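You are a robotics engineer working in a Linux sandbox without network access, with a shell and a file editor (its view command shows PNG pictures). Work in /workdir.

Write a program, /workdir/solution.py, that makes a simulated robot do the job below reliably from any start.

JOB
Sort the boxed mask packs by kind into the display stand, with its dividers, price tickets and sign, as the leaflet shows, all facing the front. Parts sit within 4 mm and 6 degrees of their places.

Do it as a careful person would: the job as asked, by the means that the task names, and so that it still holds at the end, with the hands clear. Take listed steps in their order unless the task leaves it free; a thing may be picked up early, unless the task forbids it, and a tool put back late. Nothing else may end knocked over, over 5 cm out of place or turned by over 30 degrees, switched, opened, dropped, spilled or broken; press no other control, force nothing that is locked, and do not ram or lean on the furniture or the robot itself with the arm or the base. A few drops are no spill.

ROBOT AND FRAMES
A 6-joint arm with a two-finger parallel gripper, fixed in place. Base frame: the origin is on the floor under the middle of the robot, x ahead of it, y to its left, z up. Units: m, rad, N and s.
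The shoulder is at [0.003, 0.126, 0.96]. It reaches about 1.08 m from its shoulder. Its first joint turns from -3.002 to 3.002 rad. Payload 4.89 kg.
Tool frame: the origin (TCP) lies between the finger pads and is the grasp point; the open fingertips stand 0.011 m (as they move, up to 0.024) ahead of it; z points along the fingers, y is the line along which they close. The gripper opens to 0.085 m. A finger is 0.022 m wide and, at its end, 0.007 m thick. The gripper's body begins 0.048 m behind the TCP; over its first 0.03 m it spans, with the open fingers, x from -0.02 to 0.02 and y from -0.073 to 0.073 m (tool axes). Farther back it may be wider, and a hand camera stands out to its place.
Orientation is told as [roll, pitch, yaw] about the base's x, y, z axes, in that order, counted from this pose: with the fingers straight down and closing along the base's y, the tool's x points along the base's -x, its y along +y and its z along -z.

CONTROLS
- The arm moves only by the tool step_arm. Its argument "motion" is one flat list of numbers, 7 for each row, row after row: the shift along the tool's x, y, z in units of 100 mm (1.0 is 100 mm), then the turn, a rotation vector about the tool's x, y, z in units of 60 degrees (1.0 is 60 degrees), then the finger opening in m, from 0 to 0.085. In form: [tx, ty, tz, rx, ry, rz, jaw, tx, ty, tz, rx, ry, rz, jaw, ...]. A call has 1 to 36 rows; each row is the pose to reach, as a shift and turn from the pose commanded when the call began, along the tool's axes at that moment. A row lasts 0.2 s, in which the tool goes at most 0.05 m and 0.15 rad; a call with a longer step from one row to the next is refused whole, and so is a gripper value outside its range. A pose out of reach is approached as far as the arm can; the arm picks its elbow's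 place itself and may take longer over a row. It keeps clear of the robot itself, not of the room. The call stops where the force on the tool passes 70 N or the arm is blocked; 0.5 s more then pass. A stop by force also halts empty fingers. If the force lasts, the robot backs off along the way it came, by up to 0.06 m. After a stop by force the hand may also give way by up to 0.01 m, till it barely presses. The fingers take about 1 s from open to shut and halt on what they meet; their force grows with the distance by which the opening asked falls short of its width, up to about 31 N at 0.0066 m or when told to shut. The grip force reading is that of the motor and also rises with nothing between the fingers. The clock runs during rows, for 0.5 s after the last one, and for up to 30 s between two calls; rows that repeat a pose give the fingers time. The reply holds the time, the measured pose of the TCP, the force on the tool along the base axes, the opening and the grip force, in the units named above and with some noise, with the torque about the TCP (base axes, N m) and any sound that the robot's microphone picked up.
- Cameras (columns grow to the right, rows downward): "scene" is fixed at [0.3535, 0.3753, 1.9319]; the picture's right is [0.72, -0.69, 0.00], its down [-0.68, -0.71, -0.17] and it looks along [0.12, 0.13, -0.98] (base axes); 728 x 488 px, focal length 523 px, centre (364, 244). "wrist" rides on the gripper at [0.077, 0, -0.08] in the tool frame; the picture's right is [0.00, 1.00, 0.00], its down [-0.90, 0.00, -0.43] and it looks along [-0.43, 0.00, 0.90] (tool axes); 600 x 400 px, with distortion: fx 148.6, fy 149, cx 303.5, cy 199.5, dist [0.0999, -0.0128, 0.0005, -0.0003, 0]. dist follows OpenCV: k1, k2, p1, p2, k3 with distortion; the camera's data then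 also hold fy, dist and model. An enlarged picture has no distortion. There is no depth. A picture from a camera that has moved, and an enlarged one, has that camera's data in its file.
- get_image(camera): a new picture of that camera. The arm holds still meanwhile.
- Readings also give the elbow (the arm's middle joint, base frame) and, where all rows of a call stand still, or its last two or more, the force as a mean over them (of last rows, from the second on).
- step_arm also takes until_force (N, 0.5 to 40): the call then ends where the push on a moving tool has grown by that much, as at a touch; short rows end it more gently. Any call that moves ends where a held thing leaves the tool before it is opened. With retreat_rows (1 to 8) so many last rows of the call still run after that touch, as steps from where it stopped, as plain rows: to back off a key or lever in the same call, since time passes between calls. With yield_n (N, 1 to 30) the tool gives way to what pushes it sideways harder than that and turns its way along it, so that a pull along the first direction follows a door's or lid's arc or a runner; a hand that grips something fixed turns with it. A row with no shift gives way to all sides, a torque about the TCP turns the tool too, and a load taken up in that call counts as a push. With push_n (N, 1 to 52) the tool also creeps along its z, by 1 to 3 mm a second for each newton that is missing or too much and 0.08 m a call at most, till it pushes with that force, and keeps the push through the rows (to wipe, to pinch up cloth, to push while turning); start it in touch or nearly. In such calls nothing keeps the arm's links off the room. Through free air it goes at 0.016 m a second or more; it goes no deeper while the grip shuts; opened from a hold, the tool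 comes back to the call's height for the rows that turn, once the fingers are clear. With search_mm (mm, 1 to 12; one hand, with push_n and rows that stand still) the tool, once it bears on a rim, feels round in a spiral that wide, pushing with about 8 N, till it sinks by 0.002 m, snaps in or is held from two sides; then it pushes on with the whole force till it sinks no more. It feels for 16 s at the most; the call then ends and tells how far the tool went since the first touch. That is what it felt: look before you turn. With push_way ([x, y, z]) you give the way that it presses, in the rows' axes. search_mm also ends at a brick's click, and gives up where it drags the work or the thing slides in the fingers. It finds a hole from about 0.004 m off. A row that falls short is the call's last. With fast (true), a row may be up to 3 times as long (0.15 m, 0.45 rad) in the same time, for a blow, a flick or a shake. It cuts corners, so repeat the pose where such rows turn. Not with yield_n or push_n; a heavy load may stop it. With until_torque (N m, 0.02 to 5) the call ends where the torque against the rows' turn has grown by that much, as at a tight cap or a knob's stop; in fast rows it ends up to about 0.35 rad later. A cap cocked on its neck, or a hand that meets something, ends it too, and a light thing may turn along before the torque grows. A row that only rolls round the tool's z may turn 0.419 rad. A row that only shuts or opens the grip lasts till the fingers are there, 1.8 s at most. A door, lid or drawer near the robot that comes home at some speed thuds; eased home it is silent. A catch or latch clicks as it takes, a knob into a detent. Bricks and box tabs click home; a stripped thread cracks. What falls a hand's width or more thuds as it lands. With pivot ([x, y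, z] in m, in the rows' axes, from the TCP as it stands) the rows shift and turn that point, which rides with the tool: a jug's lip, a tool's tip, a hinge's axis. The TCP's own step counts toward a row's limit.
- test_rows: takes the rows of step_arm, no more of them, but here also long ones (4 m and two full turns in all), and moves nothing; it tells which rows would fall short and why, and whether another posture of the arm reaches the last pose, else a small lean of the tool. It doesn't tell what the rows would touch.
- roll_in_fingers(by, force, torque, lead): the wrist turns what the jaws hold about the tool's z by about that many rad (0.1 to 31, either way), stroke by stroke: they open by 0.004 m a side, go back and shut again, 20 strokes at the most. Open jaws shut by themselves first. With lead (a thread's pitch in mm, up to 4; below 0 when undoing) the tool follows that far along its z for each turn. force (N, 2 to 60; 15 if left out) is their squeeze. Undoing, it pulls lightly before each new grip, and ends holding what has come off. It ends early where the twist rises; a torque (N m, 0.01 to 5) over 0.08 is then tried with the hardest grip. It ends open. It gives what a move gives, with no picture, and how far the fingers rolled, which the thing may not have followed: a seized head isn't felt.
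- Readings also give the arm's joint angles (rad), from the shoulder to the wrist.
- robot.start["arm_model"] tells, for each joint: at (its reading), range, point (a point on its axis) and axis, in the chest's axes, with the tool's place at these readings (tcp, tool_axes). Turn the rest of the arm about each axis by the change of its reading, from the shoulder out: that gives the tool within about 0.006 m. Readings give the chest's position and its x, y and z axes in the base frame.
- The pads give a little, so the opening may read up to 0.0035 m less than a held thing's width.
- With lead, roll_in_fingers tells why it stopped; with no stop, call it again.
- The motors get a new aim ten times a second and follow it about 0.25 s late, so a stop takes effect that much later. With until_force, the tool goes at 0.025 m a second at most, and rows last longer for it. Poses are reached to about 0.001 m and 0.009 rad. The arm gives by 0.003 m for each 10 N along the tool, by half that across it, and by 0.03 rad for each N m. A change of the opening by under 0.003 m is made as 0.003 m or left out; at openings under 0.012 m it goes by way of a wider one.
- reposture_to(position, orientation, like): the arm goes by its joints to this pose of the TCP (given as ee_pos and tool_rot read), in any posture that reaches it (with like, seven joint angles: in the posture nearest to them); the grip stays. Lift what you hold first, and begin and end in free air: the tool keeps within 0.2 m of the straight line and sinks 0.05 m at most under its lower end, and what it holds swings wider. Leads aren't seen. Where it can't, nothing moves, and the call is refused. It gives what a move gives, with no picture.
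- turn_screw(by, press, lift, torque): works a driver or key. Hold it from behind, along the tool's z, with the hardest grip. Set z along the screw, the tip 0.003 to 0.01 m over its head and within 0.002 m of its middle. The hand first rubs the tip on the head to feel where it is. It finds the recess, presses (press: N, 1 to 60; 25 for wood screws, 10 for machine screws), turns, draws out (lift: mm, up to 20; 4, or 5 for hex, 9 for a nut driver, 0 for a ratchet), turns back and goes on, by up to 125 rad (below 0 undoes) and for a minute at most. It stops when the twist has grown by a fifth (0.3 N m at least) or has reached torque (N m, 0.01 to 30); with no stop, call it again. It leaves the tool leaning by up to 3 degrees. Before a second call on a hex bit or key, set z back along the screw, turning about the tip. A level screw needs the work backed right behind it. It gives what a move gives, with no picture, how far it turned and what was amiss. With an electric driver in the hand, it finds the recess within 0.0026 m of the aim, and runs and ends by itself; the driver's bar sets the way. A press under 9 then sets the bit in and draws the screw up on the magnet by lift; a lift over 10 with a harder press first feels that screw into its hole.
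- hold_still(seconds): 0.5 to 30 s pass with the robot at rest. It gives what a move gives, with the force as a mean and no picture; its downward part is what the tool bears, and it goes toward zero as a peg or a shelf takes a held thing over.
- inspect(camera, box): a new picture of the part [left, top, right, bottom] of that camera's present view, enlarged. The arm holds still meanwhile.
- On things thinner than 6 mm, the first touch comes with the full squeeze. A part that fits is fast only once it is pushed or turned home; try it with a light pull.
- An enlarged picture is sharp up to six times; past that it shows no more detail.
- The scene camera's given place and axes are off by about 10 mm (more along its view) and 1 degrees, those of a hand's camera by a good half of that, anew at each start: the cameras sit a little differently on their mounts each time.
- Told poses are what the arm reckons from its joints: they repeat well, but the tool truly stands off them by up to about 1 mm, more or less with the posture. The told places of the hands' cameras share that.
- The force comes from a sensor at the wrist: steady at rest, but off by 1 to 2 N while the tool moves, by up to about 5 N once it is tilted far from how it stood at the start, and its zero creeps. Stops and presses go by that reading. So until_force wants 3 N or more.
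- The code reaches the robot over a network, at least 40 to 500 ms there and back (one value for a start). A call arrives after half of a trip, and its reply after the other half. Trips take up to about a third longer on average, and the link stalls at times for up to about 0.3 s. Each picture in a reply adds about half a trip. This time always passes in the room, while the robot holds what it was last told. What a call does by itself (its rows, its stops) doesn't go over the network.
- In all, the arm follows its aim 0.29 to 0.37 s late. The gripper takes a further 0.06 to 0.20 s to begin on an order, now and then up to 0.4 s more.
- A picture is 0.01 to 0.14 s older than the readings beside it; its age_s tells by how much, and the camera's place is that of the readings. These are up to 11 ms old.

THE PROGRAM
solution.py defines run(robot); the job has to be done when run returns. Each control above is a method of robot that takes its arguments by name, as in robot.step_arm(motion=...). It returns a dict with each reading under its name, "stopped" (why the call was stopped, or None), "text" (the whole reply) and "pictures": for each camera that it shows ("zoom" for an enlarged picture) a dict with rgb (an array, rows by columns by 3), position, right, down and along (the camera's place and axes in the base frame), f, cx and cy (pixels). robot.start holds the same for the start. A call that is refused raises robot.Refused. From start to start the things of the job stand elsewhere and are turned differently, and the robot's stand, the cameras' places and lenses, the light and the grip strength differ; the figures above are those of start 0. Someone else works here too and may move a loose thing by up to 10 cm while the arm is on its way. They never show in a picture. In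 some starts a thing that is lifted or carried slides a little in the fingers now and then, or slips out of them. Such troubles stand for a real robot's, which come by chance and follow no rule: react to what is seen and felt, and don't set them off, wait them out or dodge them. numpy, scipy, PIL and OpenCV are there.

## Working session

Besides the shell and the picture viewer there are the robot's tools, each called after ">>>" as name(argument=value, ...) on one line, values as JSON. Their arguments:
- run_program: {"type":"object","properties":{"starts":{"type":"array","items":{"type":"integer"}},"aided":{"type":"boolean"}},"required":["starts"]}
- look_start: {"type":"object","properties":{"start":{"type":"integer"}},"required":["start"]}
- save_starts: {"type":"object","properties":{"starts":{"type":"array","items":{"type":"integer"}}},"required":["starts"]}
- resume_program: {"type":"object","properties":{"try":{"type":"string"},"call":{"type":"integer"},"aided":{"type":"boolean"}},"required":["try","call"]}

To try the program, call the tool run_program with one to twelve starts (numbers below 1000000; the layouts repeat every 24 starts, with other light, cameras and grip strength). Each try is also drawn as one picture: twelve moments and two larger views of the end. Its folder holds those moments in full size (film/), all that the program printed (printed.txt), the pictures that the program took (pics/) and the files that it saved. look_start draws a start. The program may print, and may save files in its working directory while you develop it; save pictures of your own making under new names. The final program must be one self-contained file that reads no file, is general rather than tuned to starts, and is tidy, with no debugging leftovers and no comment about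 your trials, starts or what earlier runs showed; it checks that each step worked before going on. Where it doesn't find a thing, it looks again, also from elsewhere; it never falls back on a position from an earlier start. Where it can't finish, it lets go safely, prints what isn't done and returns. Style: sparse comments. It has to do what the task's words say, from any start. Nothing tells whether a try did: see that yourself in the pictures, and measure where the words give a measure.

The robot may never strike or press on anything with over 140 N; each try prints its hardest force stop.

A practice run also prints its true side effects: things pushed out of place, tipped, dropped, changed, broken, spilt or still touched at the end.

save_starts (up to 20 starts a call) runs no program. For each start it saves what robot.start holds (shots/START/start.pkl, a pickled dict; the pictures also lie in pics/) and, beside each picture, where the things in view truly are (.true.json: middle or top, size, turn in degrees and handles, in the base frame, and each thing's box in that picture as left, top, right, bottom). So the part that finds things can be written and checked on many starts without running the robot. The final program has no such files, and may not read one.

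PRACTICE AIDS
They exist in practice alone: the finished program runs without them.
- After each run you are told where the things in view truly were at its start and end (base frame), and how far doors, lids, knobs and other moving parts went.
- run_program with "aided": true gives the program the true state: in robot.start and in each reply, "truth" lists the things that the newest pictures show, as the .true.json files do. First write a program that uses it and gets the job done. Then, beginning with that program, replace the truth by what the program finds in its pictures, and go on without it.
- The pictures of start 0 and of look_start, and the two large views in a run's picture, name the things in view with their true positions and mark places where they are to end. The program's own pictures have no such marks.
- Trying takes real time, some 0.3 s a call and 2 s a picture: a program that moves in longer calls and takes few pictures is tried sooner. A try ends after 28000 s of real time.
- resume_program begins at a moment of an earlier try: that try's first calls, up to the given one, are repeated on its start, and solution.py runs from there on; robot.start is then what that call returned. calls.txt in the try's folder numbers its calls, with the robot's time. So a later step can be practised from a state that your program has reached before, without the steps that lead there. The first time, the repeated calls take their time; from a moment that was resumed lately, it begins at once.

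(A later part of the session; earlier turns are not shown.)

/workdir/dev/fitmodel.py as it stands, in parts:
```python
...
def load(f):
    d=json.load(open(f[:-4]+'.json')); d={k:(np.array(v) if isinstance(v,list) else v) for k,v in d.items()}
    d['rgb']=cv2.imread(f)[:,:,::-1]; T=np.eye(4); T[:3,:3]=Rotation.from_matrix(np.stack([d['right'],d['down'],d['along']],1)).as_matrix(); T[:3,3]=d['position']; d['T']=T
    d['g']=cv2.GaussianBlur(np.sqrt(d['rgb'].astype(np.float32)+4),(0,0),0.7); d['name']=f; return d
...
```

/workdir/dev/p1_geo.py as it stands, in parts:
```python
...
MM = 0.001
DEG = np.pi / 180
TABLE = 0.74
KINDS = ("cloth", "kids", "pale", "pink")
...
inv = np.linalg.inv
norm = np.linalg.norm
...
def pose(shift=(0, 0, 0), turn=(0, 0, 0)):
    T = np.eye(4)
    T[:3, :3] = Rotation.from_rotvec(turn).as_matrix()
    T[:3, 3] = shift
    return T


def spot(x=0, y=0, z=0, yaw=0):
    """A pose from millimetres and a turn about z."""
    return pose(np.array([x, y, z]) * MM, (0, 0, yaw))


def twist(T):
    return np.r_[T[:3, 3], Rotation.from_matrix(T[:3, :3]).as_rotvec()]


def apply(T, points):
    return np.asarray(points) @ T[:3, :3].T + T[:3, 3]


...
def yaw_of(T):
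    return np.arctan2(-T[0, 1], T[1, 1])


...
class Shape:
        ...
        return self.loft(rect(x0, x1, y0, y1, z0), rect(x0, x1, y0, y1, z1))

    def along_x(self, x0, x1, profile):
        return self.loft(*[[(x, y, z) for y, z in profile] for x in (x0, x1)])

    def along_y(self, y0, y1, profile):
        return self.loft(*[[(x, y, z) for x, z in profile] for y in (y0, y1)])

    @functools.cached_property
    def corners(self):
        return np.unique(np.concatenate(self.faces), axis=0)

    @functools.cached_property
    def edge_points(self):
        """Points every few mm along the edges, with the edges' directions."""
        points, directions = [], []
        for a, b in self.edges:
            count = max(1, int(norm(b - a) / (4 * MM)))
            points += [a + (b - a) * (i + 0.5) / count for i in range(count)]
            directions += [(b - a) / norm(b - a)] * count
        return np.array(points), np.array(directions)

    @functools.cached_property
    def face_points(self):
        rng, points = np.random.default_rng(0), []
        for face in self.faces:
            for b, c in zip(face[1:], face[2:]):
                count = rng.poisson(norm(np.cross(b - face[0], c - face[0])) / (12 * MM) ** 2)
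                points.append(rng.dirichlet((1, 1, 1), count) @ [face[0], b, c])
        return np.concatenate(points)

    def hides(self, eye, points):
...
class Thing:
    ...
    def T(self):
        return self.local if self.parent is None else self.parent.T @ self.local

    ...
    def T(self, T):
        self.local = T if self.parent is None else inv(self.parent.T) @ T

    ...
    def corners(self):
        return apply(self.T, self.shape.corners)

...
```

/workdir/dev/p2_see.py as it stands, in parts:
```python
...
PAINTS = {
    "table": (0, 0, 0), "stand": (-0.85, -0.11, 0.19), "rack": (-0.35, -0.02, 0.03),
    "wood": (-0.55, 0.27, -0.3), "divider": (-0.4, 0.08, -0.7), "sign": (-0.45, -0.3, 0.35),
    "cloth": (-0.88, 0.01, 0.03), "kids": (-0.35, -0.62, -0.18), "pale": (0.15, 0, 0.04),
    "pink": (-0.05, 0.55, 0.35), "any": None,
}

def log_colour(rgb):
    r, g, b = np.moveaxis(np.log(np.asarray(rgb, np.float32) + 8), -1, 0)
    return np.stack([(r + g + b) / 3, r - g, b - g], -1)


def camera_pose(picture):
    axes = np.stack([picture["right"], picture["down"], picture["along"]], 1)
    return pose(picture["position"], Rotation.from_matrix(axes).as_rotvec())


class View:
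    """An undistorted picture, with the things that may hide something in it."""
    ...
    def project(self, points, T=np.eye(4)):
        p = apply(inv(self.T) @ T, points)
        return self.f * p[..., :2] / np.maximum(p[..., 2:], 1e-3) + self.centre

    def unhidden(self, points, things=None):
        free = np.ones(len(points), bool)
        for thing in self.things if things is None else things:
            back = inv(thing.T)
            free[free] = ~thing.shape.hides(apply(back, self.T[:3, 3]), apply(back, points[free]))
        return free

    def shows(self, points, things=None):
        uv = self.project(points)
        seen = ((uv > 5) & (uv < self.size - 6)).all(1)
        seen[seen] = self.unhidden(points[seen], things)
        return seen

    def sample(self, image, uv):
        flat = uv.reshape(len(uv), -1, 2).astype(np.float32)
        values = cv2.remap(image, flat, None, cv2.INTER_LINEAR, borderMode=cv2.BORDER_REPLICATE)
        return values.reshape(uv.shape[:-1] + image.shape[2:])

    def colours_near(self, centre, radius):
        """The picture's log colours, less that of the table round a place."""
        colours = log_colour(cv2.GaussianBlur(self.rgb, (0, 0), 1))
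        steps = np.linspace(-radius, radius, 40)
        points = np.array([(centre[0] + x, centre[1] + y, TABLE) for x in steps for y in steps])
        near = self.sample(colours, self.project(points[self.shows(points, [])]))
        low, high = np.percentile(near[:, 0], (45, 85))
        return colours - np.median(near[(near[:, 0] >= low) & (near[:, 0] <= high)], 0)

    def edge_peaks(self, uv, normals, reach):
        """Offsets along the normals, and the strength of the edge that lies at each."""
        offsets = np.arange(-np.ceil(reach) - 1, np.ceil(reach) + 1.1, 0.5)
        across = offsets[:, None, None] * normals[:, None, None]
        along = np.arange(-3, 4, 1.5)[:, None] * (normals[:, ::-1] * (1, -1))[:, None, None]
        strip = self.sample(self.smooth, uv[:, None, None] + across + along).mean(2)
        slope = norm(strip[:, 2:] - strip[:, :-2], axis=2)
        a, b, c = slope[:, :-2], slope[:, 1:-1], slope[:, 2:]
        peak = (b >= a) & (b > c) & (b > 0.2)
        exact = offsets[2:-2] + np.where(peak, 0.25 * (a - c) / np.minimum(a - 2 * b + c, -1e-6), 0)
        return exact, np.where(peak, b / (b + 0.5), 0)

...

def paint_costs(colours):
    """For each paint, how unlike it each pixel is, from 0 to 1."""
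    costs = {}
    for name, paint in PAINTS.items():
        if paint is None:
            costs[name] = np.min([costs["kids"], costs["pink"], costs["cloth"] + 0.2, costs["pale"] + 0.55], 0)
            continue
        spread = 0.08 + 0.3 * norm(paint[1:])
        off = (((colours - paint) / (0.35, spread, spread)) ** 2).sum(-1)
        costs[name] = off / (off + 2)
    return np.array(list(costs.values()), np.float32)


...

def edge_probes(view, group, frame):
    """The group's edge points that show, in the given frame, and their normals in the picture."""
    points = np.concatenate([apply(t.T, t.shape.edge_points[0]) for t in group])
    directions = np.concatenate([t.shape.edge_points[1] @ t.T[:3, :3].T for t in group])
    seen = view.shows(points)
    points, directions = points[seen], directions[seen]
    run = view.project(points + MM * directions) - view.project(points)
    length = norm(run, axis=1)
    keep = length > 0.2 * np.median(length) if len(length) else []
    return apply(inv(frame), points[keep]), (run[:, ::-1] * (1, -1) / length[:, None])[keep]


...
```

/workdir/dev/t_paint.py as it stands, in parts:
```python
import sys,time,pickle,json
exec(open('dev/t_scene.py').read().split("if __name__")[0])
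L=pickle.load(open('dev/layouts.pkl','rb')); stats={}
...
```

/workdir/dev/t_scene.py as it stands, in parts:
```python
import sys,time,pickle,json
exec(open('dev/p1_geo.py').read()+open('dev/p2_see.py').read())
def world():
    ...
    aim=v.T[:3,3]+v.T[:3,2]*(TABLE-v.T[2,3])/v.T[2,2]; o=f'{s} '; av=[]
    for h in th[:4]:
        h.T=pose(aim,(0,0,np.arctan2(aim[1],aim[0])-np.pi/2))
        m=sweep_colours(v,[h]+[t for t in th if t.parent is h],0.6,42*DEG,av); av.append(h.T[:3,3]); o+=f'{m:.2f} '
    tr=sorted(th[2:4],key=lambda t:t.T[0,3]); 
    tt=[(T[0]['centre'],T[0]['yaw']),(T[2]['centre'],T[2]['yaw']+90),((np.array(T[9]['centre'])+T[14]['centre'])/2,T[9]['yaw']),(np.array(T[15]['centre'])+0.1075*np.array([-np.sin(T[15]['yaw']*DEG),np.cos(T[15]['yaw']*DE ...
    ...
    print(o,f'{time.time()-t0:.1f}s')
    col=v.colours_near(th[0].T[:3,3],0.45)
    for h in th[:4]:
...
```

```bash
cd /workdir; python - <<'E'
s=open('dev/p2_see.py').read()
a=s.index('def paint_costs'); b=s.index('def edge_probes')
s=s[:a]+'''def paint_cost(colours, paint):
    """How unlike the paint the colours are, from 0 to 1."""
    spread = 0.08 + 0.3 * norm(PAINTS[paint][1:])
    off = (colours - np.float32(PAINTS[paint])) / np.float32((0.35, spread, spread))
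    off = np.einsum("...i,...i", off, off)
    return off / (off + 2)


def paint_patches(view, group, count):
    """Points that show on the table beside a holder, on it and on its parts, in its frame."""
    rng, holder = np.random.default_rng(0), group[0]
    low, high = holder.shape.corners.min(0), holder.shape.corners.max(0)
    rim = np.c_[rng.uniform(low[:2] - 0.02, high[:2] + 0.02, (1500, 2)), np.zeros(1500)]
    rim = rim[((rim < low - 0.004) | (rim > high + 0.004))[:, :2].any(1)]
    patches = [("table", apply(holder.T, rim))]
    for thing in group:
        points = apply(thing.T, thing.shape.face_points)
        patches.append((thing.paint, points[points[:, 2] > TABLE + MM]))
    patches = [(paint, points[view.unhidden(points, group)]) for paint, points in patches]
    total = sum(len(points) ** 0.7 for _, points in patches)
    return [(paint, apply(inv(holder.T), rng.permutation(points)[:1 + int(count * len(points) ** 0.7 / total)]))
            for paint, points in patches if len(points)]


def colour_misfit(view, patches, places, yaw):
    total, table = 0, None
    for paint, points in patches:
        uv = view.project(places[:, None] + apply(spot(yaw=yaw), points))
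        u, v = np.moveaxis(np.clip(uv + 0.5, 0, view.size - 1).astype(int), -1, 0)
        colours, blind = view.colours[v, u], view.blind[v, u]
        if table is None:
            table = np.median(colours, 1, keepdims=True)
        # A pack of unknown kind counts for less where it might be bare table or shade.
        options = {"cloth": 0.1, "kids": 0, "pale": 0.45, "pink": 0} if paint == "any" else {paint: 0}
        total += np.min([np.where(blind, 0.6, paint_cost(colours - table, option) + doubt).sum(1)
                         for option, doubt in options.items()], 0)
    return total / sum(len(points) for _, points in patches)


def sweep_colours(view, group, radius, swing, avoid=()):
    """Shifts and turns a holder to where the picture's colours suit it best; gives the misfit."""
    holder = group[0]
    for step, turn, count in ((0.012, 6 * DEG, 160), (0.005, 2 * DEG, 500), (0.0015, 0.7 * DEG, 800)):
        patches = paint_patches(view, group, count)
        steps = np.arange(-round(radius / step), round(radius / step) + 1) * step
        places = holder.T[:3, 3] + [(x, y, 0) for x in steps for y in steps if np.hypot(x, y) < radius + step]
        for other in avoid:
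            places = places[norm(places - other, axis=1) > 0.14]
        found = []
        for yaw in yaw_of(holder.T) + np.arange(-round(swing / turn), round(swing / turn) + 1) * turn:
            misfit = colour_misfit(view, patches, places, yaw)
            found.append((misfit.min(), yaw, *places[misfit.argmin()]))
        misfit, yaw, *place = min(found)
        holder.T = pose(place, (0, 0, yaw))
        radius, swing, avoid = 4 * step, 1.5 * turn, ()
    return misfit


'''+s[b:]
a=s.index('    def colours_near'); b=s.index('    def edge_peaks')
s=s[:a]+'''    @functools.cached_property
    def blind(self):
        """The picture's border and what the gripper covers."""
        mask = np.pad(np.zeros(self.size[::-1] - 2, np.uint8), 1, constant_values=1)
        for thing in self.things:
            for face in thing.shape.faces if thing.paint is None else ():
                cv2.fillConvexPoly(mask, np.clip(self.project(face, thing.T), -5000, 5000).astype(np.int32), 1)
        return mask > 0

    @functools.cached_property
    def colours(self):
        colours = log_colour(cv2.GaussianBlur(self.rgb, (0, 0), 1))
        colours[self.blind] = np.median(colours[~self.blind], 0)
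        return colours

'''+s[b:]
s=s.replace(''', "any": None,\n''',''',\n''')
open('dev/p2_see.py','w').write(s)
s=open('dev/t_scene.py').read()
s=s[:s.index("    col=v.colours_near")]
open('dev/t_scene.py','w').write(s)
E
python dev/t_scene.py
```

```text
0 0.25 0.24 0.39 0.44 | [23.  7.] -0 | [22.  8.] 1 | [29.  6.] 0 | [105.  71.] 2  13.4s
1 0.25 0.25 0.44 0.44 | [-11.   6.] 1 | [-13.   5.] 1 | [-18.   8.] 0 | [-14.   9.] -0  13.3s
2 0.29 0.27 0.45 0.45 | [ 19. -10.] 1 | [18. -8.] -1 | [ -26. -578.] -2 | [-387. -245.] 30  13.9s
3 0.27 0.24 0.46 0.45 | [  7. -16.] -0 | [  9. -15.] 0 | [ -9. -43.] -2 | [ 10. -20.] -1  13.5s
4 0.33 0.35 0.40 0.49 | [-1. 12.] -1 | [ 5. -3.] -0 | [ 9. -4.] -1 | [-321. -233.] -21  12.9s
5 0.29 0.26 0.42 0.47 | [-18.  -2.] -1 | [-15.  -4.] 2 | [  -9. -592.] -30 | [-337. -160.] -44  13.6s
6 0.26 0.25 0.46 0.47 | [-11.   9.] 0 | [-13.  13.] -0 | [ 95. 108.] -4 | [-70. -51.] 0  13.5s
7 0.31 0.28 0.45 0.41 | [  8. -11.] -1 | [  6. -13.] 1 | [  5. -16.] 2 | [ 18. -10.] 1  13.4s
8 0.29 0.27 0.50 0.49 | [-1. -4.] -0 | [-7. -1.] 0 | [ 299. -827.] 15 | [-35. -34.] 0  13.4s
9 0.27 0.29 0.41 0.45 | [ 12. -15.] -0 | [ 12. -14.] 0 | [-130. -539.] -21 | [ 15. -15.] -0  13.0s
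10 0.29 0.31 0.40 0.55 | [-7. 15.] 1 | [-11.  11.] 1 | [ -61. -438.] -16 | [-473.  459.] 3  13.7s
11 0.30 0.22 0.41 0.49 | [-11. -21.] 2 | [-15. -19.] 0 | [-12. -15.] 1 | [-68. -83.] 3  13.8s
12 0.31 0.26 0.44 0.48 | [24. -7.] 0 | [23. -6.] 1 | [ -55. -565.] 49 | [ 33. -12.] 1  13.6s
13 0.33 0.35 0.44 0.45 | [-9. 13.] -1 | [-9. 11.] -0 | [ -46. -595.] 62 | [-380.  569.] -3  13.4s
14 0.27 0.28 0.41 0.46 | [-6. 27.] -2 | [ 2. 18.] 1 | [ 2. 16.] 1 | [ 5. 17.] -0  13.3s
15 0.25 0.26 0.44 0.41 | [-0. 19.] -0 | [ 3. 19.] 2 | [ 6. 22.] 1 | [65. 91.] -0  14.0s
16 0.50 0.47 0.39 0.50 | [676. 135.] -2 | [ 516. -437.] -18 | [ 7. -1.] 1 | [  38. -265.] -14  13.7s
17 0.27 0.26 0.50 0.41 | [ 6. 33.] 1 | [ 2. 33.] -1 | [  10. -626.] -3 | [ 2. 28.] -1  13.9s
18 0.25 0.25 0.43 0.47 | [ 15. -29.] 0 | [  9. -30.] 1 | [-48. -99.] 1 | [ 18. -31.] 0  14.0s
19 0.27 0.26 0.40 0.40 | [38.  5.] -1 | [33.  5.] -0 | [38.  3.] -0 | [30.  0.] -1  14.0s
20 0.34 0.29 0.39 0.55 | [19. 23.] 3 | [25. 28.] 0 | [26. 30.] 1 | [  54. -214.] -2  13.9s
21 0.29 0.27 0.38 0.50 | [ 5. 22.] -0 | [ 2. 17.] 1 | [-161. -319.] 24 | [-468.  475.] -1  13.5s
22 0.29 0.27 0.40 0.52 | [-2. 13.] -2 | [2. 8.] -0 | [-165.   46.] 36 | [-441.  431.] 6  13.6s
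23 0.29 0.27 0.41 0.49 | [17. 19.] -0 | [21. 13.] 0 | [ -43. -583.] 69 | [-31. -54.] 4  13.1s
```

```bash
cd /workdir; cat > tmp/w.py <<'E'
import sys,time,pickle,json
exec(open('dev/t_scene.py').read().split("if __name__")[0])
L=pickle.load(open('dev/layouts.pkl','rb')); ims=[]
for s in (2,5,8,10,12,22):
    d=pickle.load(open(f'shots/{s}/start.pkl','rb')); v=View(d['pictures']['scene'],[])
    c=log_colour(cv2.GaussianBlur(v.rgb,(0,0),1)); c=c-np.median(c[150:350,250:480].reshape(-1,3),0)
    w=np.exp(-((c[...,1]-0.3)/0.12)**2-((c[...,2]+0.33)/0.15)**2)
    im=v.rgb[...,::-1].copy(); im[w>0.4]=(0,0,255)
    ims.append(im)
cv2.imwrite('tmp/a.png',np.vstack([np.hstack(ims[:2]),np.hstack(ims[2:4]),np.hstack(ims[4:])]))
E
python tmp/w.py
```

```text
(no output)
```

View /workdir/tmp/a.png

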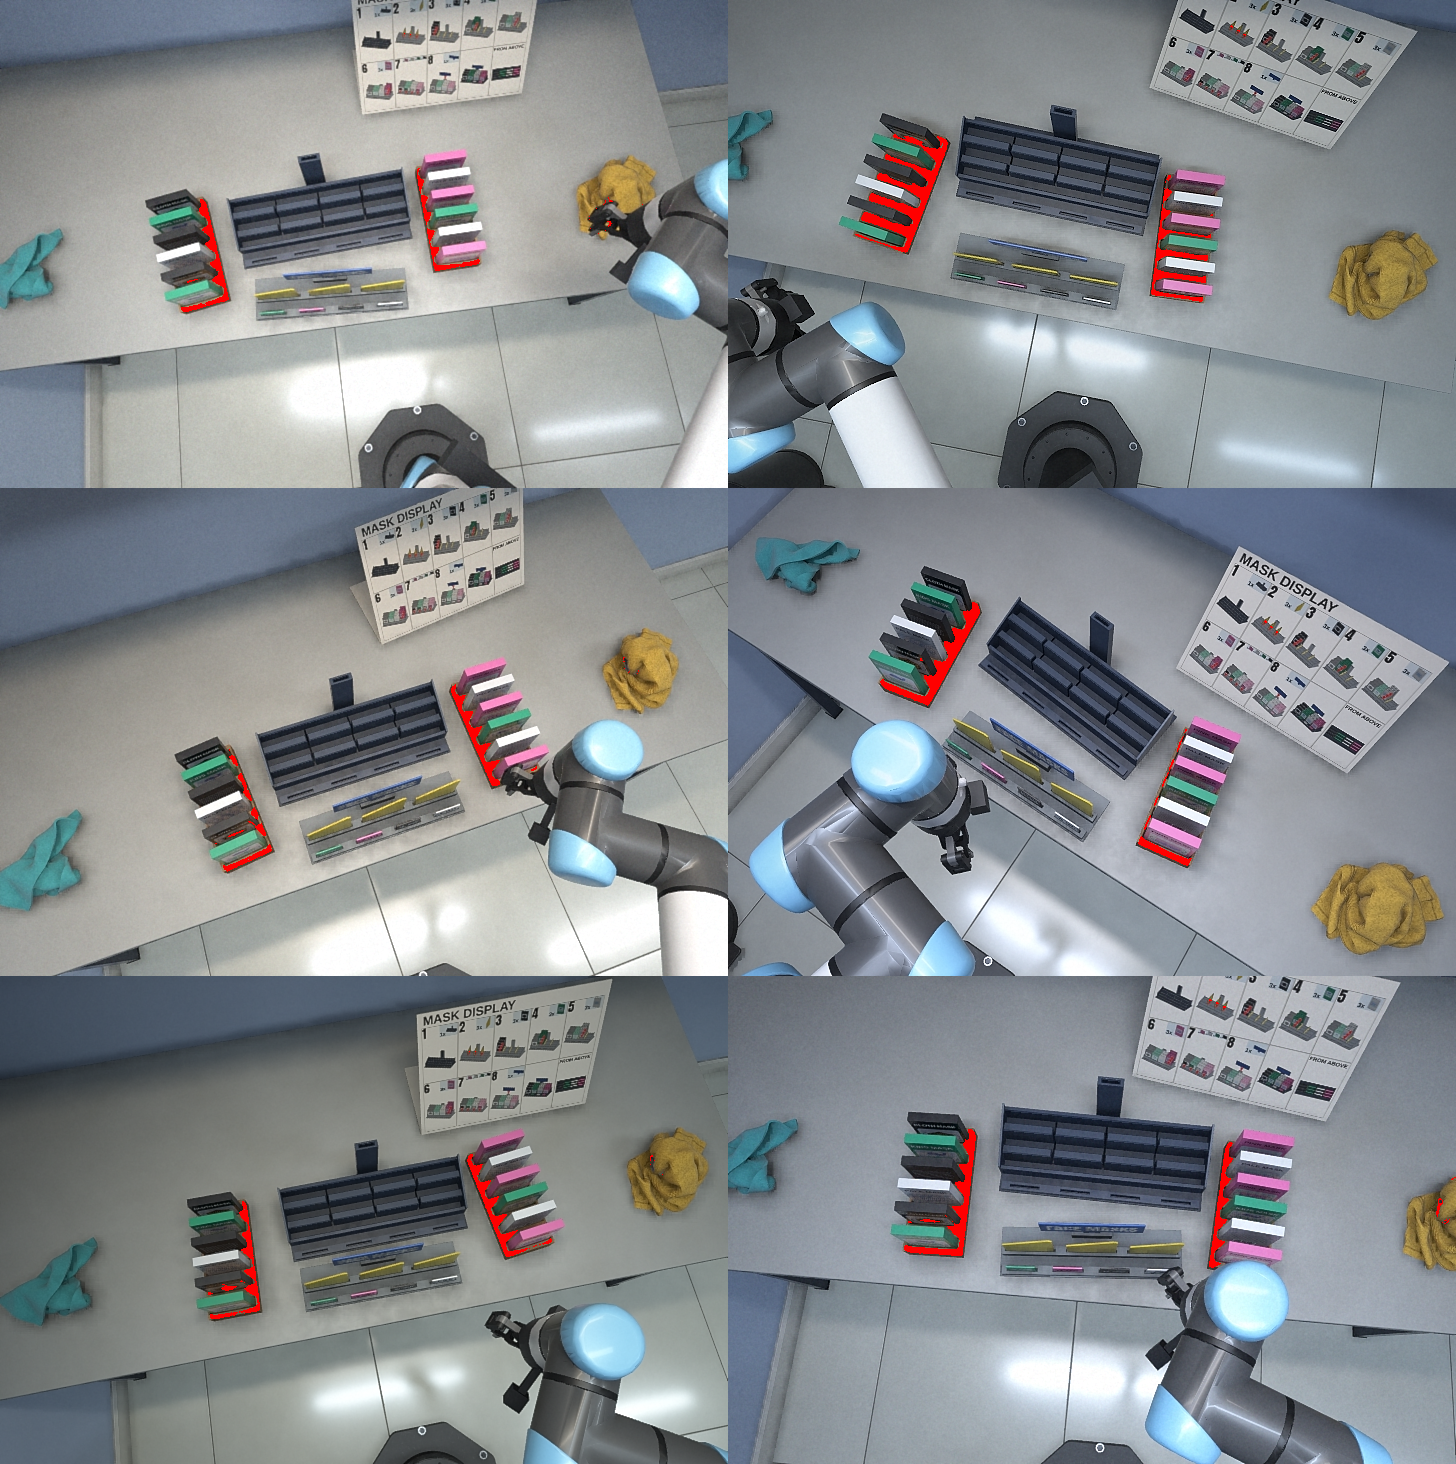

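```bash
cd /workdir; python - <<'E'
s=open('dev/p1_geo.py').read()
s=s.replace('''                count = rng.poisson(norm(np.cross(b - face[0], c - face[0])) / (12 * MM) ** 2)
''','''                area = np.cross(b - face[0], c - face[0]) * (1, 1, 3)
                count = rng.poisson(norm(area) / (12 * MM) ** 2)
''')
open('dev/p1_geo.py','w').write(s)
s=open('dev/p2_see.py').read()
s=s.replace('''def edge_probes''','''def wood_spots(view, centre):
    """The two places on the table round which most wood shows."""
    steps = np.arange(-0.7, 0.7, 0.004)
    grid = np.stack(np.meshgrid(centre[0] + steps, centre[1] + steps, [TABLE + 0.03]), -1)[:, :, 0]
    colours = view.sample(view.colours, view.project(grid))
    colours -= np.median(colours[100:-100, 100:-100], (0, 1))
    wood = (np.abs(colours[..., 1] - 0.3) < 0.11) & (np.abs(colours[..., 2] + 0.33) < 0.14)
    density = cv2.GaussianBlur(wood.astype(np.float32), (0, 0), 16)
    for _ in range(2):
        best = grid.reshape(-1, 3)[density.argmax()]
        density[norm(grid - best, axis=2) < 0.25] = 0
        yield best - (0, 0, 0.03)


def edge_probes''')
s=s.replace("def sweep_colours(view, group, radius, swing, avoid=()):","def sweep_colours(view, group, radius, swing):")
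s=s.replace('''        for other in avoid:
            places = places[norm(places - other, axis=1) > 0.14]
''','')
s=s.replace("radius, swing, avoid = 4 * step, 1.5 * turn, ()","radius, swing = 4 * step, 2 * turn")
open('dev/p2_see.py','w').write(s)
s=open('dev/t_scene.py').read()
a=s.index("    for h in th[:4]:\n        h.T=pose(aim"); b=s.index("    tr=sorted")
s=s[:a]+'''    def find(h,p,r,yaw,sw):
        h.T=pose(p,(0,0,yaw)); return '%.2f '%sweep_colours(v,[h]+[t for t in th if t.parent is h],r,sw*DEG)
    spots=list(wood_spots(v,aim)); mid=np.mean(spots,0); yaw=np.arctan2(mid[1],mid[0])-np.pi/2
    o+=find(th[0],mid,0.25,yaw,42)+find(th[1],mid,0.3,yaw,42)
    for h,p in zip(th[2:4],spots): o+=find(h,p,0.11,yaw,42)
'''+s[b:]
open('dev/t_scene.py','w').write(s)
E
python dev/t_scene.py
```

```text
0 0.26 0.22 0.41 0.43 | [22.  5.] 2 | [25.  6.] 1 | [25. -0.] -0 | [27.  9.] 1  5.7s
1 0.25 0.26 0.46 0.44 | [-22.   9.] 1 | [-15.   5.] 1 | [-20.   6.] 0 | [-16.  10.] -0  5.7s
2 0.30 0.27 0.41 0.44 | [ 20. -17.] 0 | [ 19. -10.] -1 | [ 22. -11.] -0 | [ 18. -14.] -1  5.7s
3 0.30 0.25 0.42 0.46 | [  7. -19.] -0 | [  7. -14.] -0 | [ 11. -18.] -1 | [ 10. -19.] -0  5.7s
4 0.32 0.41 0.40 0.49 | [-4.  6.] 0 | [-51.  57.] -1 | [ 8. -6.] -1 | [-408.  504.] 6  5.7s
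5 0.31 0.25 0.42 0.44 | [-21.  -5.] 2 | [-11.  -8.] 1 | [-18.  -9.] 1 | [-10.  -0.] 0  5.8s
6 0.29 0.25 0.45 0.47 | [-11.  12.] 1 | [-12.  12.] -1 | [-11.  14.] 1 | [-71. -49.] -1  5.5s
7 0.30 0.28 0.45 0.43 | [  8. -16.] 2 | [ 11. -18.] 1 | [  2. -19.] 1 | [  9. -10.] 0  5.7s
8 0.30 0.27 0.50 0.42 | [-6. -4.] -0 | [-4. -5.] 0 | [-9.  0.] 0 | [-33. -33.] -0  5.7s
9 0.29 0.28 0.42 0.47 | [ 12. -15.] -1 | [ 13. -15.] -0 | [13. -9.] -1 | [ 11. -15.] -2  5.5s
10 0.27 0.29 0.40 0.51 | [-14.  10.] 0 | [-12.  10.] -0 | [-15.   5.] 1 | [-50. -53.] 2  5.7s
11 0.29 0.23 0.41 0.47 | [-17. -24.] 1 | [-16. -18.] 1 | [-15. -22.] -0 | [-14. -17.] -1  5.7s
12 0.32 0.26 0.44 0.42 | [24. -8.] 0 | [25. -9.] 1 | [23. -6.] 0 | [ 31. -12.] -1  5.5s
13 0.34 0.34 0.42 0.53 | [-8.  8.] -1 | [-9. 10.] -1 | [-5. 20.] -1 | [-192. -128.] -11  5.4s
14 0.24 0.27 0.41 0.49 | [ 2. 15.] 0 | [ 2. 17.] 1 | [ 1. 12.] 2 | [-46. -55.] 0  5.5s
15 0.28 0.25 0.42 0.44 | [-0. 20.] -0 | [ 5. 17.] 1 | [ 2. 15.] 2 | [-44. -50.] 0  5.8s
16 0.45 0.46 0.40 0.44 | [11. -1.] 1 | [-203. -103.] 5 | [ 6. -4.] 1 | [16. -2.] -1  5.8s
17 0.26 0.25 0.41 0.42 | [ 2. 31.] -0 | [ 3. 33.] -1 | [ 4. 32.] -1 | [-0. 26.] -0  5.7s
18 0.26 0.25 0.40 0.43 | [ 12. -35.] 3 | [ 13. -33.] 0 | [  8. -37.] 2 | [ 12. -31.] -1  5.9s
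19 0.25 0.25 0.41 0.42 | [33. -2.] -1 | [33.  0.] -1 | [38. -1.] -1 | [29. -1.] -1  5.9s
20 0.31 0.29 0.39 0.40 | [24. 27.] -0 | [25. 28.] -1 | [25. 28.] 0 | [30. 23.] -0  5.8s
21 0.27 0.27 0.39 0.46 | [-0. 18.] 2 | [ 4. 12.] 0 | [ 1. 11.] 2 | [ 6. 15.] 1  5.8s
22 0.28 0.27 0.41 0.50 | [-4.  7.] -0 | [ 0. 10.] 0 | [-2.  7.] 0 | [-1.  8.] -2  6.1s
23 0.29 0.26 0.47 0.45 | [20. 14.] 0 | [18. 15.] 1 | [15. 18.] 1 | [21. 14.] 0  6.2s
```

```bash
cd /workdir; python - <<'E'
s=open('dev/p2_see.py').read()
a=s.index("        if table is None:\n"); b=s.index("    return total / sum(len(points)")
s=s[:a]+'''        if paint == "table":
            table = np.median(colours, 1, keepdims=True)
        off_table = paint_cost(colours - table, "table")
        costs = [off_table if paint == "table" else (paint_cost(colours - table, option) + 1 - off_table) / 2
                 for option in (KINDS if paint == "any" else [paint])]
        total += np.min([np.where(blind, 0.5, cost).sum(1) for cost in costs], 0)
'''+s[b:]
s=s.replace("    total, table = 0, None\n","    total = 0\n")
s=s.replace("off = (colours - np.float32(PAINTS[paint])) / np.float32((0.35, spread, spread))","off = (colours - np.float32(PAINTS[paint])) / np.float32((0.25 if paint == \"table\" else 0.35, spread, spread))")
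open('dev/p2_see.py','w').write(s)
E
python dev/t_scene.py
```

```text
0 0.20 0.23 0.26 0.27 | [22.  5.] 2 | [23.  6.] -0 | [25. -1.] 1 | [27.  9.] 1  6.7s
1 0.19 0.24 0.28 0.30 | [-21.   8.] 1 | [-18.   6.] 1 | [-20.   6.] 0 | [-16.  10.] 0  6.8s
2 0.24 0.25 0.27 0.29 | [ 20. -15.] 0 | [ 17. -10.] -1 | [ 22. -11.] -0 | [ 18. -14.] -0  6.4s
3 0.23 0.22 0.28 0.30 | [  7. -19.] -0 | [ 10. -17.] 0 | [ 13. -20.] -1 | [ 10. -19.] -0  6.6s
4 0.22 0.30 0.25 0.37 | [ 8. -9.] -0 | [-0.  0.] -1 | [ 8. -6.] -1 | [-409.  505.] 6  6.6s
5 0.24 0.23 0.26 0.28 | [-21.  -3.] 1 | [-13.  -7.] 1 | [-18.  -9.] 1 | [-11.  -1.] -0  6.8s
6 0.22 0.23 0.30 0.27 | [-11.  11.] -0 | [-12.  13.] -1 | [-11.  14.] 1 | [-10.  11.] 1  6.7s
7 0.22 0.26 0.30 0.29 | [  8. -16.] 2 | [  8. -16.] 1 | [  4. -20.] 1 | [ 14. -12.] 2  6.7s
8 0.22 0.24 0.30 0.28 | [-6. -4.] -0 | [-6. -4.] 0 | [-8.  1.] 0 | [-2. -3.] -0  6.7s
9 0.24 0.26 0.27 0.30 | [ 12. -15.] -1 | [ 10. -11.] 0 | [ 13. -10.] 0 | [ 12. -15.] -1  6.5s
10 0.19 0.26 0.24 0.31 | [-11.   9.] 0 | [-9.  5.] -0 | [-15.   5.] 1 | [-7.  9.] 1  6.6s
11 0.22 0.23 0.27 0.31 | [-17. -23.] -0 | [-16. -18.] 1 | [-15. -22.] -0 | [-14. -16.] -1  6.4s
12 0.25 0.24 0.28 0.27 | [26. -7.] 0 | [ 25. -10.] 1 | [21. -6.] -1 | [ 32. -10.] 1  6.4s
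13 0.25 0.30 0.27 0.35 | [-9.  9.] -1 | [-8. 10.] -0 | [-5. 19.] -1 | [-7.  4.] -1  6.6s
14 0.18 0.24 0.26 0.30 | [ 2. 15.] 0 | [ 5. 14.] 1 | [ 1. 12.] 2 | [ 5. 18.] 0  6.6s
15 0.22 0.23 0.26 0.25 | [ 2. 17.] -0 | [ 5. 16.] 1 | [ 3. 13.] 1 | [ 7. 20.] -1  6.7s
16 0.34 0.34 0.24 0.28 | [11.  1.] 1 | [ 9. -2.] -0 | [ 6. -4.] 1 | [16.  1.] 0  6.5s
17 0.19 0.23 0.27 0.26 | [ 2. 31.] -0 | [ 3. 31.] -1 | [ 3. 31.] -1 | [ 1. 28.] -1  6.6s
18 0.19 0.23 0.26 0.28 | [ 10. -35.] 2 | [ 13. -34.] -0 | [  9. -38.] 1 | [ 13. -31.] 1  6.6s
19 0.19 0.22 0.26 0.35 | [34. -1.] -1 | [33.  0.] -1 | [38. -2.] -1 | [-31. -49.] -0  6.6s
20 0.24 0.24 0.24 0.25 | [24. 30.] 0 | [24. 28.] 0 | [23. 27.] 0 | [31. 25.] 0  6.4s
21 0.20 0.25 0.24 0.29 | [-1. 19.] 1 | [ 5. 11.] 0 | [-0. 10.] 1 | [ 7. 18.] 1  6.3s
22 0.20 0.24 0.27 0.33 | [-4.  7.] -0 | [-3. 10.] -1 | [-1.  7.] -1 | [-4.  8.] -1  6.2s
23 0.22 0.25 0.31 0.29 | [20. 14.] 0 | [17. 14.] 0 | [15. 15.] 0 | [21. 14.] 0  6.2s
```

```bash
cd /workdir
grep inspect runs/007_start1/calls.txt | head -5; for n in 005 010 029 031; do python -c "
import json;d=json.load(open('runs/007_start1/pics/${n}_zoom.json'));print(d)"; done; cat runs/007_start1/pics/000_wrist.json | tr -d ' \n'; echo
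python - <<'E'
import pickle,numpy as np
exec(open('dev/p1_geo.py').read()+open('dev/p2_see.py').read())
for s in range(24):
    d=pickle.load(open(f'shots/{s}/start.pkl','rb')); p=d['pictures']['wrist']; sc=d['pictures']['scene']
    T=pose(d['ee_pos'],Rotation.from_euler('xyz',d['tool_rot']).as_rotvec())@pose(turn=(0,np.pi,0))
    C=inv(T)@camera_pose(p); S=camera_pose(sc); aim=S[:3,3]+S[:3,2]*(TABLE-S[2,3])/S[2,2]
    print(s,np.round(d['ee_pos'],2),np.round(d['tool_rot'],2),np.round(twist(C)*1000,1),p['f'],p['cx'],p['cy'],p['dist'][:2],d['chest position'],d['arm_model']['point'][0],np.round(S[:3,3],2),np.round(aim[:2],2))
E
```

```text
4 6.8 s inspect
8 12.1 s inspect
12 19.3 s inspect
16 25.2 s inspect
20 32.4 s inspect
{'position': [0.1955, 0.5884, 1.0027], 'right': [0.6708, 0.7416, -0.002], 'down': [0.5937, -0.5353, 0.6008], 'along': [0.4445, -0.4042, -0.7993], 'f': 687.2, 'cx': 301.9, 'cy': 292.2, 'age_s': 0.034}
{'position': [0.3025, 0.492, 1.0193], 'right': [0.67, 0.7424, -0.0031], 'down': [0.6702, -0.6031, 0.4324], 'along': [0.3192, -0.2918, -0.9017], 'f': 691.3, 'cx': 253.3, 'cy': 209.2, 'age_s': 0.022}
{'position': [0.5069, 0.4284, 1.0591], 'right': [-0.6706, -0.7419, 0.0033], 'down': [-0.6675, 0.6053, 0.4337], 'along': [-0.3238, 0.2886, -0.901], 'f': 504.3, 'cx': 220.8, 'cy': 289.8, 'age_s': 0.039}
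{'position': [0.4075, 0.6167, 1.0424], 'right': [-0.5157, -0.8568, 0.0021], 'down': [-0.6849, 0.4136, 0.5998], 'along': [-0.5148, 0.3079, -0.8001], 'f': 410.2, 'cx': 301.0, 'cy': 192.7, 'age_s': 0.019}
{"position":[0.4583,0.1658,1.1155],"right":[0.0005,1.0,0.0005],"down":[0.9026,-0.0008,0.4305],"along":[0.4305,0.0003,-0.9026],"f":148.6,"cx":303.5,"cy":199.5,"fy":149.0,"dist":[0.0999,-0.0128,0.0005,-0.0003,0],"model":"radial","age_s":0.044}
0 [0.4  0.3  1.06] [-0. -0.  0.] [ 7.6600e+01 -9.0000e-01 -7.9300e+01 -3.4910e+02 -3.4840e+02  1.5423e+03] 148.6 303.5 199.5 [ 0.0999 -0.0128] [-0.0, -0.0, 0.9601] [0.06, 0.0, 0.0] [0.35 0.38 1.93] [0.5  0.53]
1 [0.54 0.17 1.04] [ 0. -0.  0.] [ 7.7400e+01  6.0000e-01 -7.9700e+01 -3.4630e+02 -3.4870e+02  1.5429e+03] 148.6 303.5 199.5 [ 0.0999 -0.0128] [0.0001, -0.0001, 0.96] [0.06, 0.0, 0.0] [-0.03  0.4   2.25] [0.62 0.53]
2 [0.59 0.16 1.1 ] [0. 0. 0.] [ 7.700e+01 -1.200e+00 -7.950e+01 -3.475e+02 -3.479e+02  1.542e+03] 148.6 303.5 199.5 [ 0.0999 -0.0128] [0.0001, 0.0002, 0.9598] [0.06, 0.0, 0.0] [0.17 0.37 1.93] [0.41 0.55]
3 [0.34 0.34 1.07] [0. 0. 0.] [ 7.6200e+01  3.0000e-01 -7.9600e+01 -3.4830e+02 -3.4820e+02  1.5412e+03] 148.6 303.5 199.5 [ 0.0999 -0.0128] [0.0, -0.0001, 0.96] [0.06, 0.0, 0.0] [0.44 0.33 1.94] [0.52 0.47]
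4 [0.41 0.29 1.05] [0. 0. 0.] [ 7.8200e+01  5.0000e-01 -7.9300e+01 -3.4910e+02 -3.4600e+02  1.5433e+03] 148.6 303.5 199.5 [ 0.0999 -0.0128] [-0.0001, -0.0001, 0.9601] [0.06, 0.0, 0.0] [ 0.2  -0.02  2.27] [0.44 0.47]
5 [-0.03  0.62  1.08] [ 0. -0. -0.] [ 7.7700e+01  8.0000e-01 -7.9200e+01 -3.4920e+02 -3.4710e+02  1.5412e+03] 148.6 303.5 199.5 [ 0.0999 -0.0128] [0.0001, -0.0, 0.96] [0.06, 0.0, 0.0] [0.34 0.4  1.94] [0.4 0.5]
6 [0.16 0.53 1.07] [0. 0. 0.] [ 7.6000e+01 -6.0000e-01 -7.9300e+01 -3.4790e+02 -3.4790e+02  1.5412e+03] 148.6 303.5 199.5 [ 0.0999 -0.0128] [-0.0001, 0.0001, 0.96] [0.06, 0.0, 0.0] [0.33 0.38 1.92] [0.51 0.54]
7 [0.3  0.35 1.06] [0. 0. 0.] [ 7.8100e+01  3.0000e-01 -7.9200e+01 -3.5110e+02 -3.4910e+02  1.5409e+03] 148.6 303.5 199.5 [ 0.0999 -0.0128] [-0.0001, 0.0, 0.9601] [0.06, 0.0, 0.0] [0.22 0.4  1.91] [0.59 0.57]
8 [0.52 0.21 1.02] [0. 0. 0.] [ 7.7500e+01 -6.0000e-01 -7.9400e+01 -3.4840e+02 -3.4960e+02  1.5426e+03] 148.6 303.5 199.5 [ 0.0999 -0.0128] [0.0001, -0.0001, 0.9601] [0.06, 0.0, 0.0] [0.2  0.39 1.92] [0.59 0.58]
9 [0.39 0.38 1.03] [0. 0. 0.] [ 7.7000e+01 -9.0000e-01 -7.9600e+01 -3.4910e+02 -3.4820e+02  1.5421e+03] 148.6 303.5 199.5 [ 0.0999 -0.0128] [0.0, 0.0001, 0.9599] [0.06, 0.0, 0.0] [0.2 0.6 1.9] [0.47 0.63]
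10 [0.31 0.31 1.1 ] [0. 0. 0.] [ 7.6500e+01  4.0000e-01 -7.9300e+01 -3.4830e+02 -3.4970e+02  1.5423e+03] 148.6 303.5 199.5 [ 0.0999 -0.0128] [0.0001, 0.0001, 0.9599] [0.06, 0.0, 0.0] [0.45 0.11 1.89] [0.54 0.54]
11 [0.38 0.25 1.03] [0. 0. 0.] [ 7.7500e+01  7.0000e-01 -7.9200e+01 -3.4780e+02 -3.5010e+02  1.5419e+03] 148.6 303.5 199.5 [ 0.0999 -0.0128] [-0.0002, -0.0, 0.9599] [0.06, 0.0, 0.0] [0.32 0.33 1.95] [0.59 0.55]
12 [0.39 0.23 1.09] [0. 0. 0.] [ 7.6500e+01  7.0000e-01 -7.9300e+01 -3.5060e+02 -3.5140e+02  1.5435e+03] 148.6 303.5 199.5 [ 0.0999 -0.0128] [-0.0002, -0.0002, 0.9601] [0.06, 0.0, 0.0] [0.23 0.4  1.92] [0.52 0.6 ]
13 [0.38 0.48 1.04] [0. 0. 0.] [ 7.6900e+01 -9.0000e-01 -7.9500e+01 -3.5110e+02 -3.4710e+02  1.5419e+03] 148.6 303.5 199.5 [ 0.0999 -0.0128] [0.0, 0.0, 0.9598] [0.06, 0.0, 0.0] [0.2  0.47 1.91] [0.42 0.67]
14 [0.23 0.4  1.01] [0. 0. 0.] [ 7.6400e+01 -6.0000e-01 -7.9400e+01 -3.5130e+02 -3.4960e+02  1.5437e+03] 148.6 303.5 199.5 [ 0.0999 -0.0128] [-0.0002, -0.0, 0.9599] [0.06, 0.0, 0.0] [0.51 0.07 1.9 ] [0.54 0.51]
15 [0.11 0.43 1.07] [0. 0. 0.] [ 7.6500e+01 -1.2000e+00 -7.9100e+01 -3.5030e+02 -3.4870e+02  1.5415e+03] 148.6 303.5 199.5 [ 0.0999 -0.0128] [-0.0, -0.0001, 0.9602] [0.06, 0.0, 0.0] [0.32 0.5  1.96] [0.44 0.61]
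16 [0.41 0.46 1.06] [0. 0. 0.] [ 7.7700e+01 -5.0000e-01 -7.9400e+01 -3.4730e+02 -3.4710e+02  1.5426e+03] 148.6 303.5 199.5 [ 0.0999 -0.0128] [-0.0, 0.0002, 0.9601] [0.06, 0.0, 0.0] [0.13 0.07 2.25] [0.63 0.58]
17 [0.12 0.44 1.03] [0. 0. 0.] [ 7.6900e+01  8.0000e-01 -7.9500e+01 -3.4840e+02 -3.4710e+02  1.5434e+03] 148.6 303.5 199.5 [ 0.0999 -0.0128] [0.0001, -0.0, 0.96] [0.06, 0.0, 0.0] [0.16 0.46 1.91] [0.36 0.67]
18 [0.56 0.05 1.05] [0. 0. 0.] [ 7.7700e+01  7.0000e-01 -7.9600e+01 -3.5010e+02 -3.4980e+02  1.5419e+03] 148.6 303.5 199.5 [ 0.0999 -0.0128] [-0.0, -0.0002, 0.9599] [0.06, 0.0, 0.0] [0.2  0.37 1.95] [0.54 0.55]
19 [-0.03  0.56  1.08] [0. 0. 0.] [ 7.6800e+01  7.0000e-01 -7.9700e+01 -3.4860e+02 -3.4840e+02  1.5429e+03] 148.6 303.5 199.5 [ 0.0999 -0.0128] [0.0001, 0.0, 0.9598] [0.06, 0.0, 0.0] [ 0.27 -0.    2.22] [0.56 0.53]
20 [0.52 0.09 1.1 ] [0. 0. 0.] [ 7.7700e+01  3.0000e-01 -7.9300e+01 -3.4820e+02 -3.4770e+02  1.5425e+03] 148.6 303.5 199.5 [ 0.0999 -0.0128] [0.0, 0.0001, 0.96] [0.06, 0.0, 0.0] [0.25 0.18 1.91] [0.51 0.55]
21 [0.07 0.52 1.06] [ 0.  0. -0.] [ 7.6100e+01  5.0000e-01 -7.9400e+01 -3.4920e+02 -3.4910e+02  1.5414e+03] 148.6 303.5 199.5 [ 0.0999 -0.0128] [0.0001, 0.0002, 0.96] [0.06, 0.0, 0.0] [0.33 0.19 1.97] [0.53 0.49]
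22 [0.46 0.32 1.04] [0. 0. 0.] [ 7.6400e+01  1.0000e-01 -7.9300e+01 -3.4880e+02 -3.4830e+02  1.5412e+03] 148.6 303.5 199.5 [ 0.0999 -0.0128] [-0.0001, -0.0, 0.9601] [0.06, 0.0, 0.0] [0.31 0.38 1.85] [0.48 0.59]
23 [0.01 0.56 1.06] [0. 0. 0.] [ 7.7400e+01  8.0000e-01 -7.9400e+01 -3.4790e+02 -3.4890e+02  1.5432e+03] 148.6 303.5 199.5 [ 0.0999 -0.0128] [0.0001, 0.0, 0.9602] [0.06, 0.0, 0.0] [0.19 0.29 1.93] [0.42 0.49]
```

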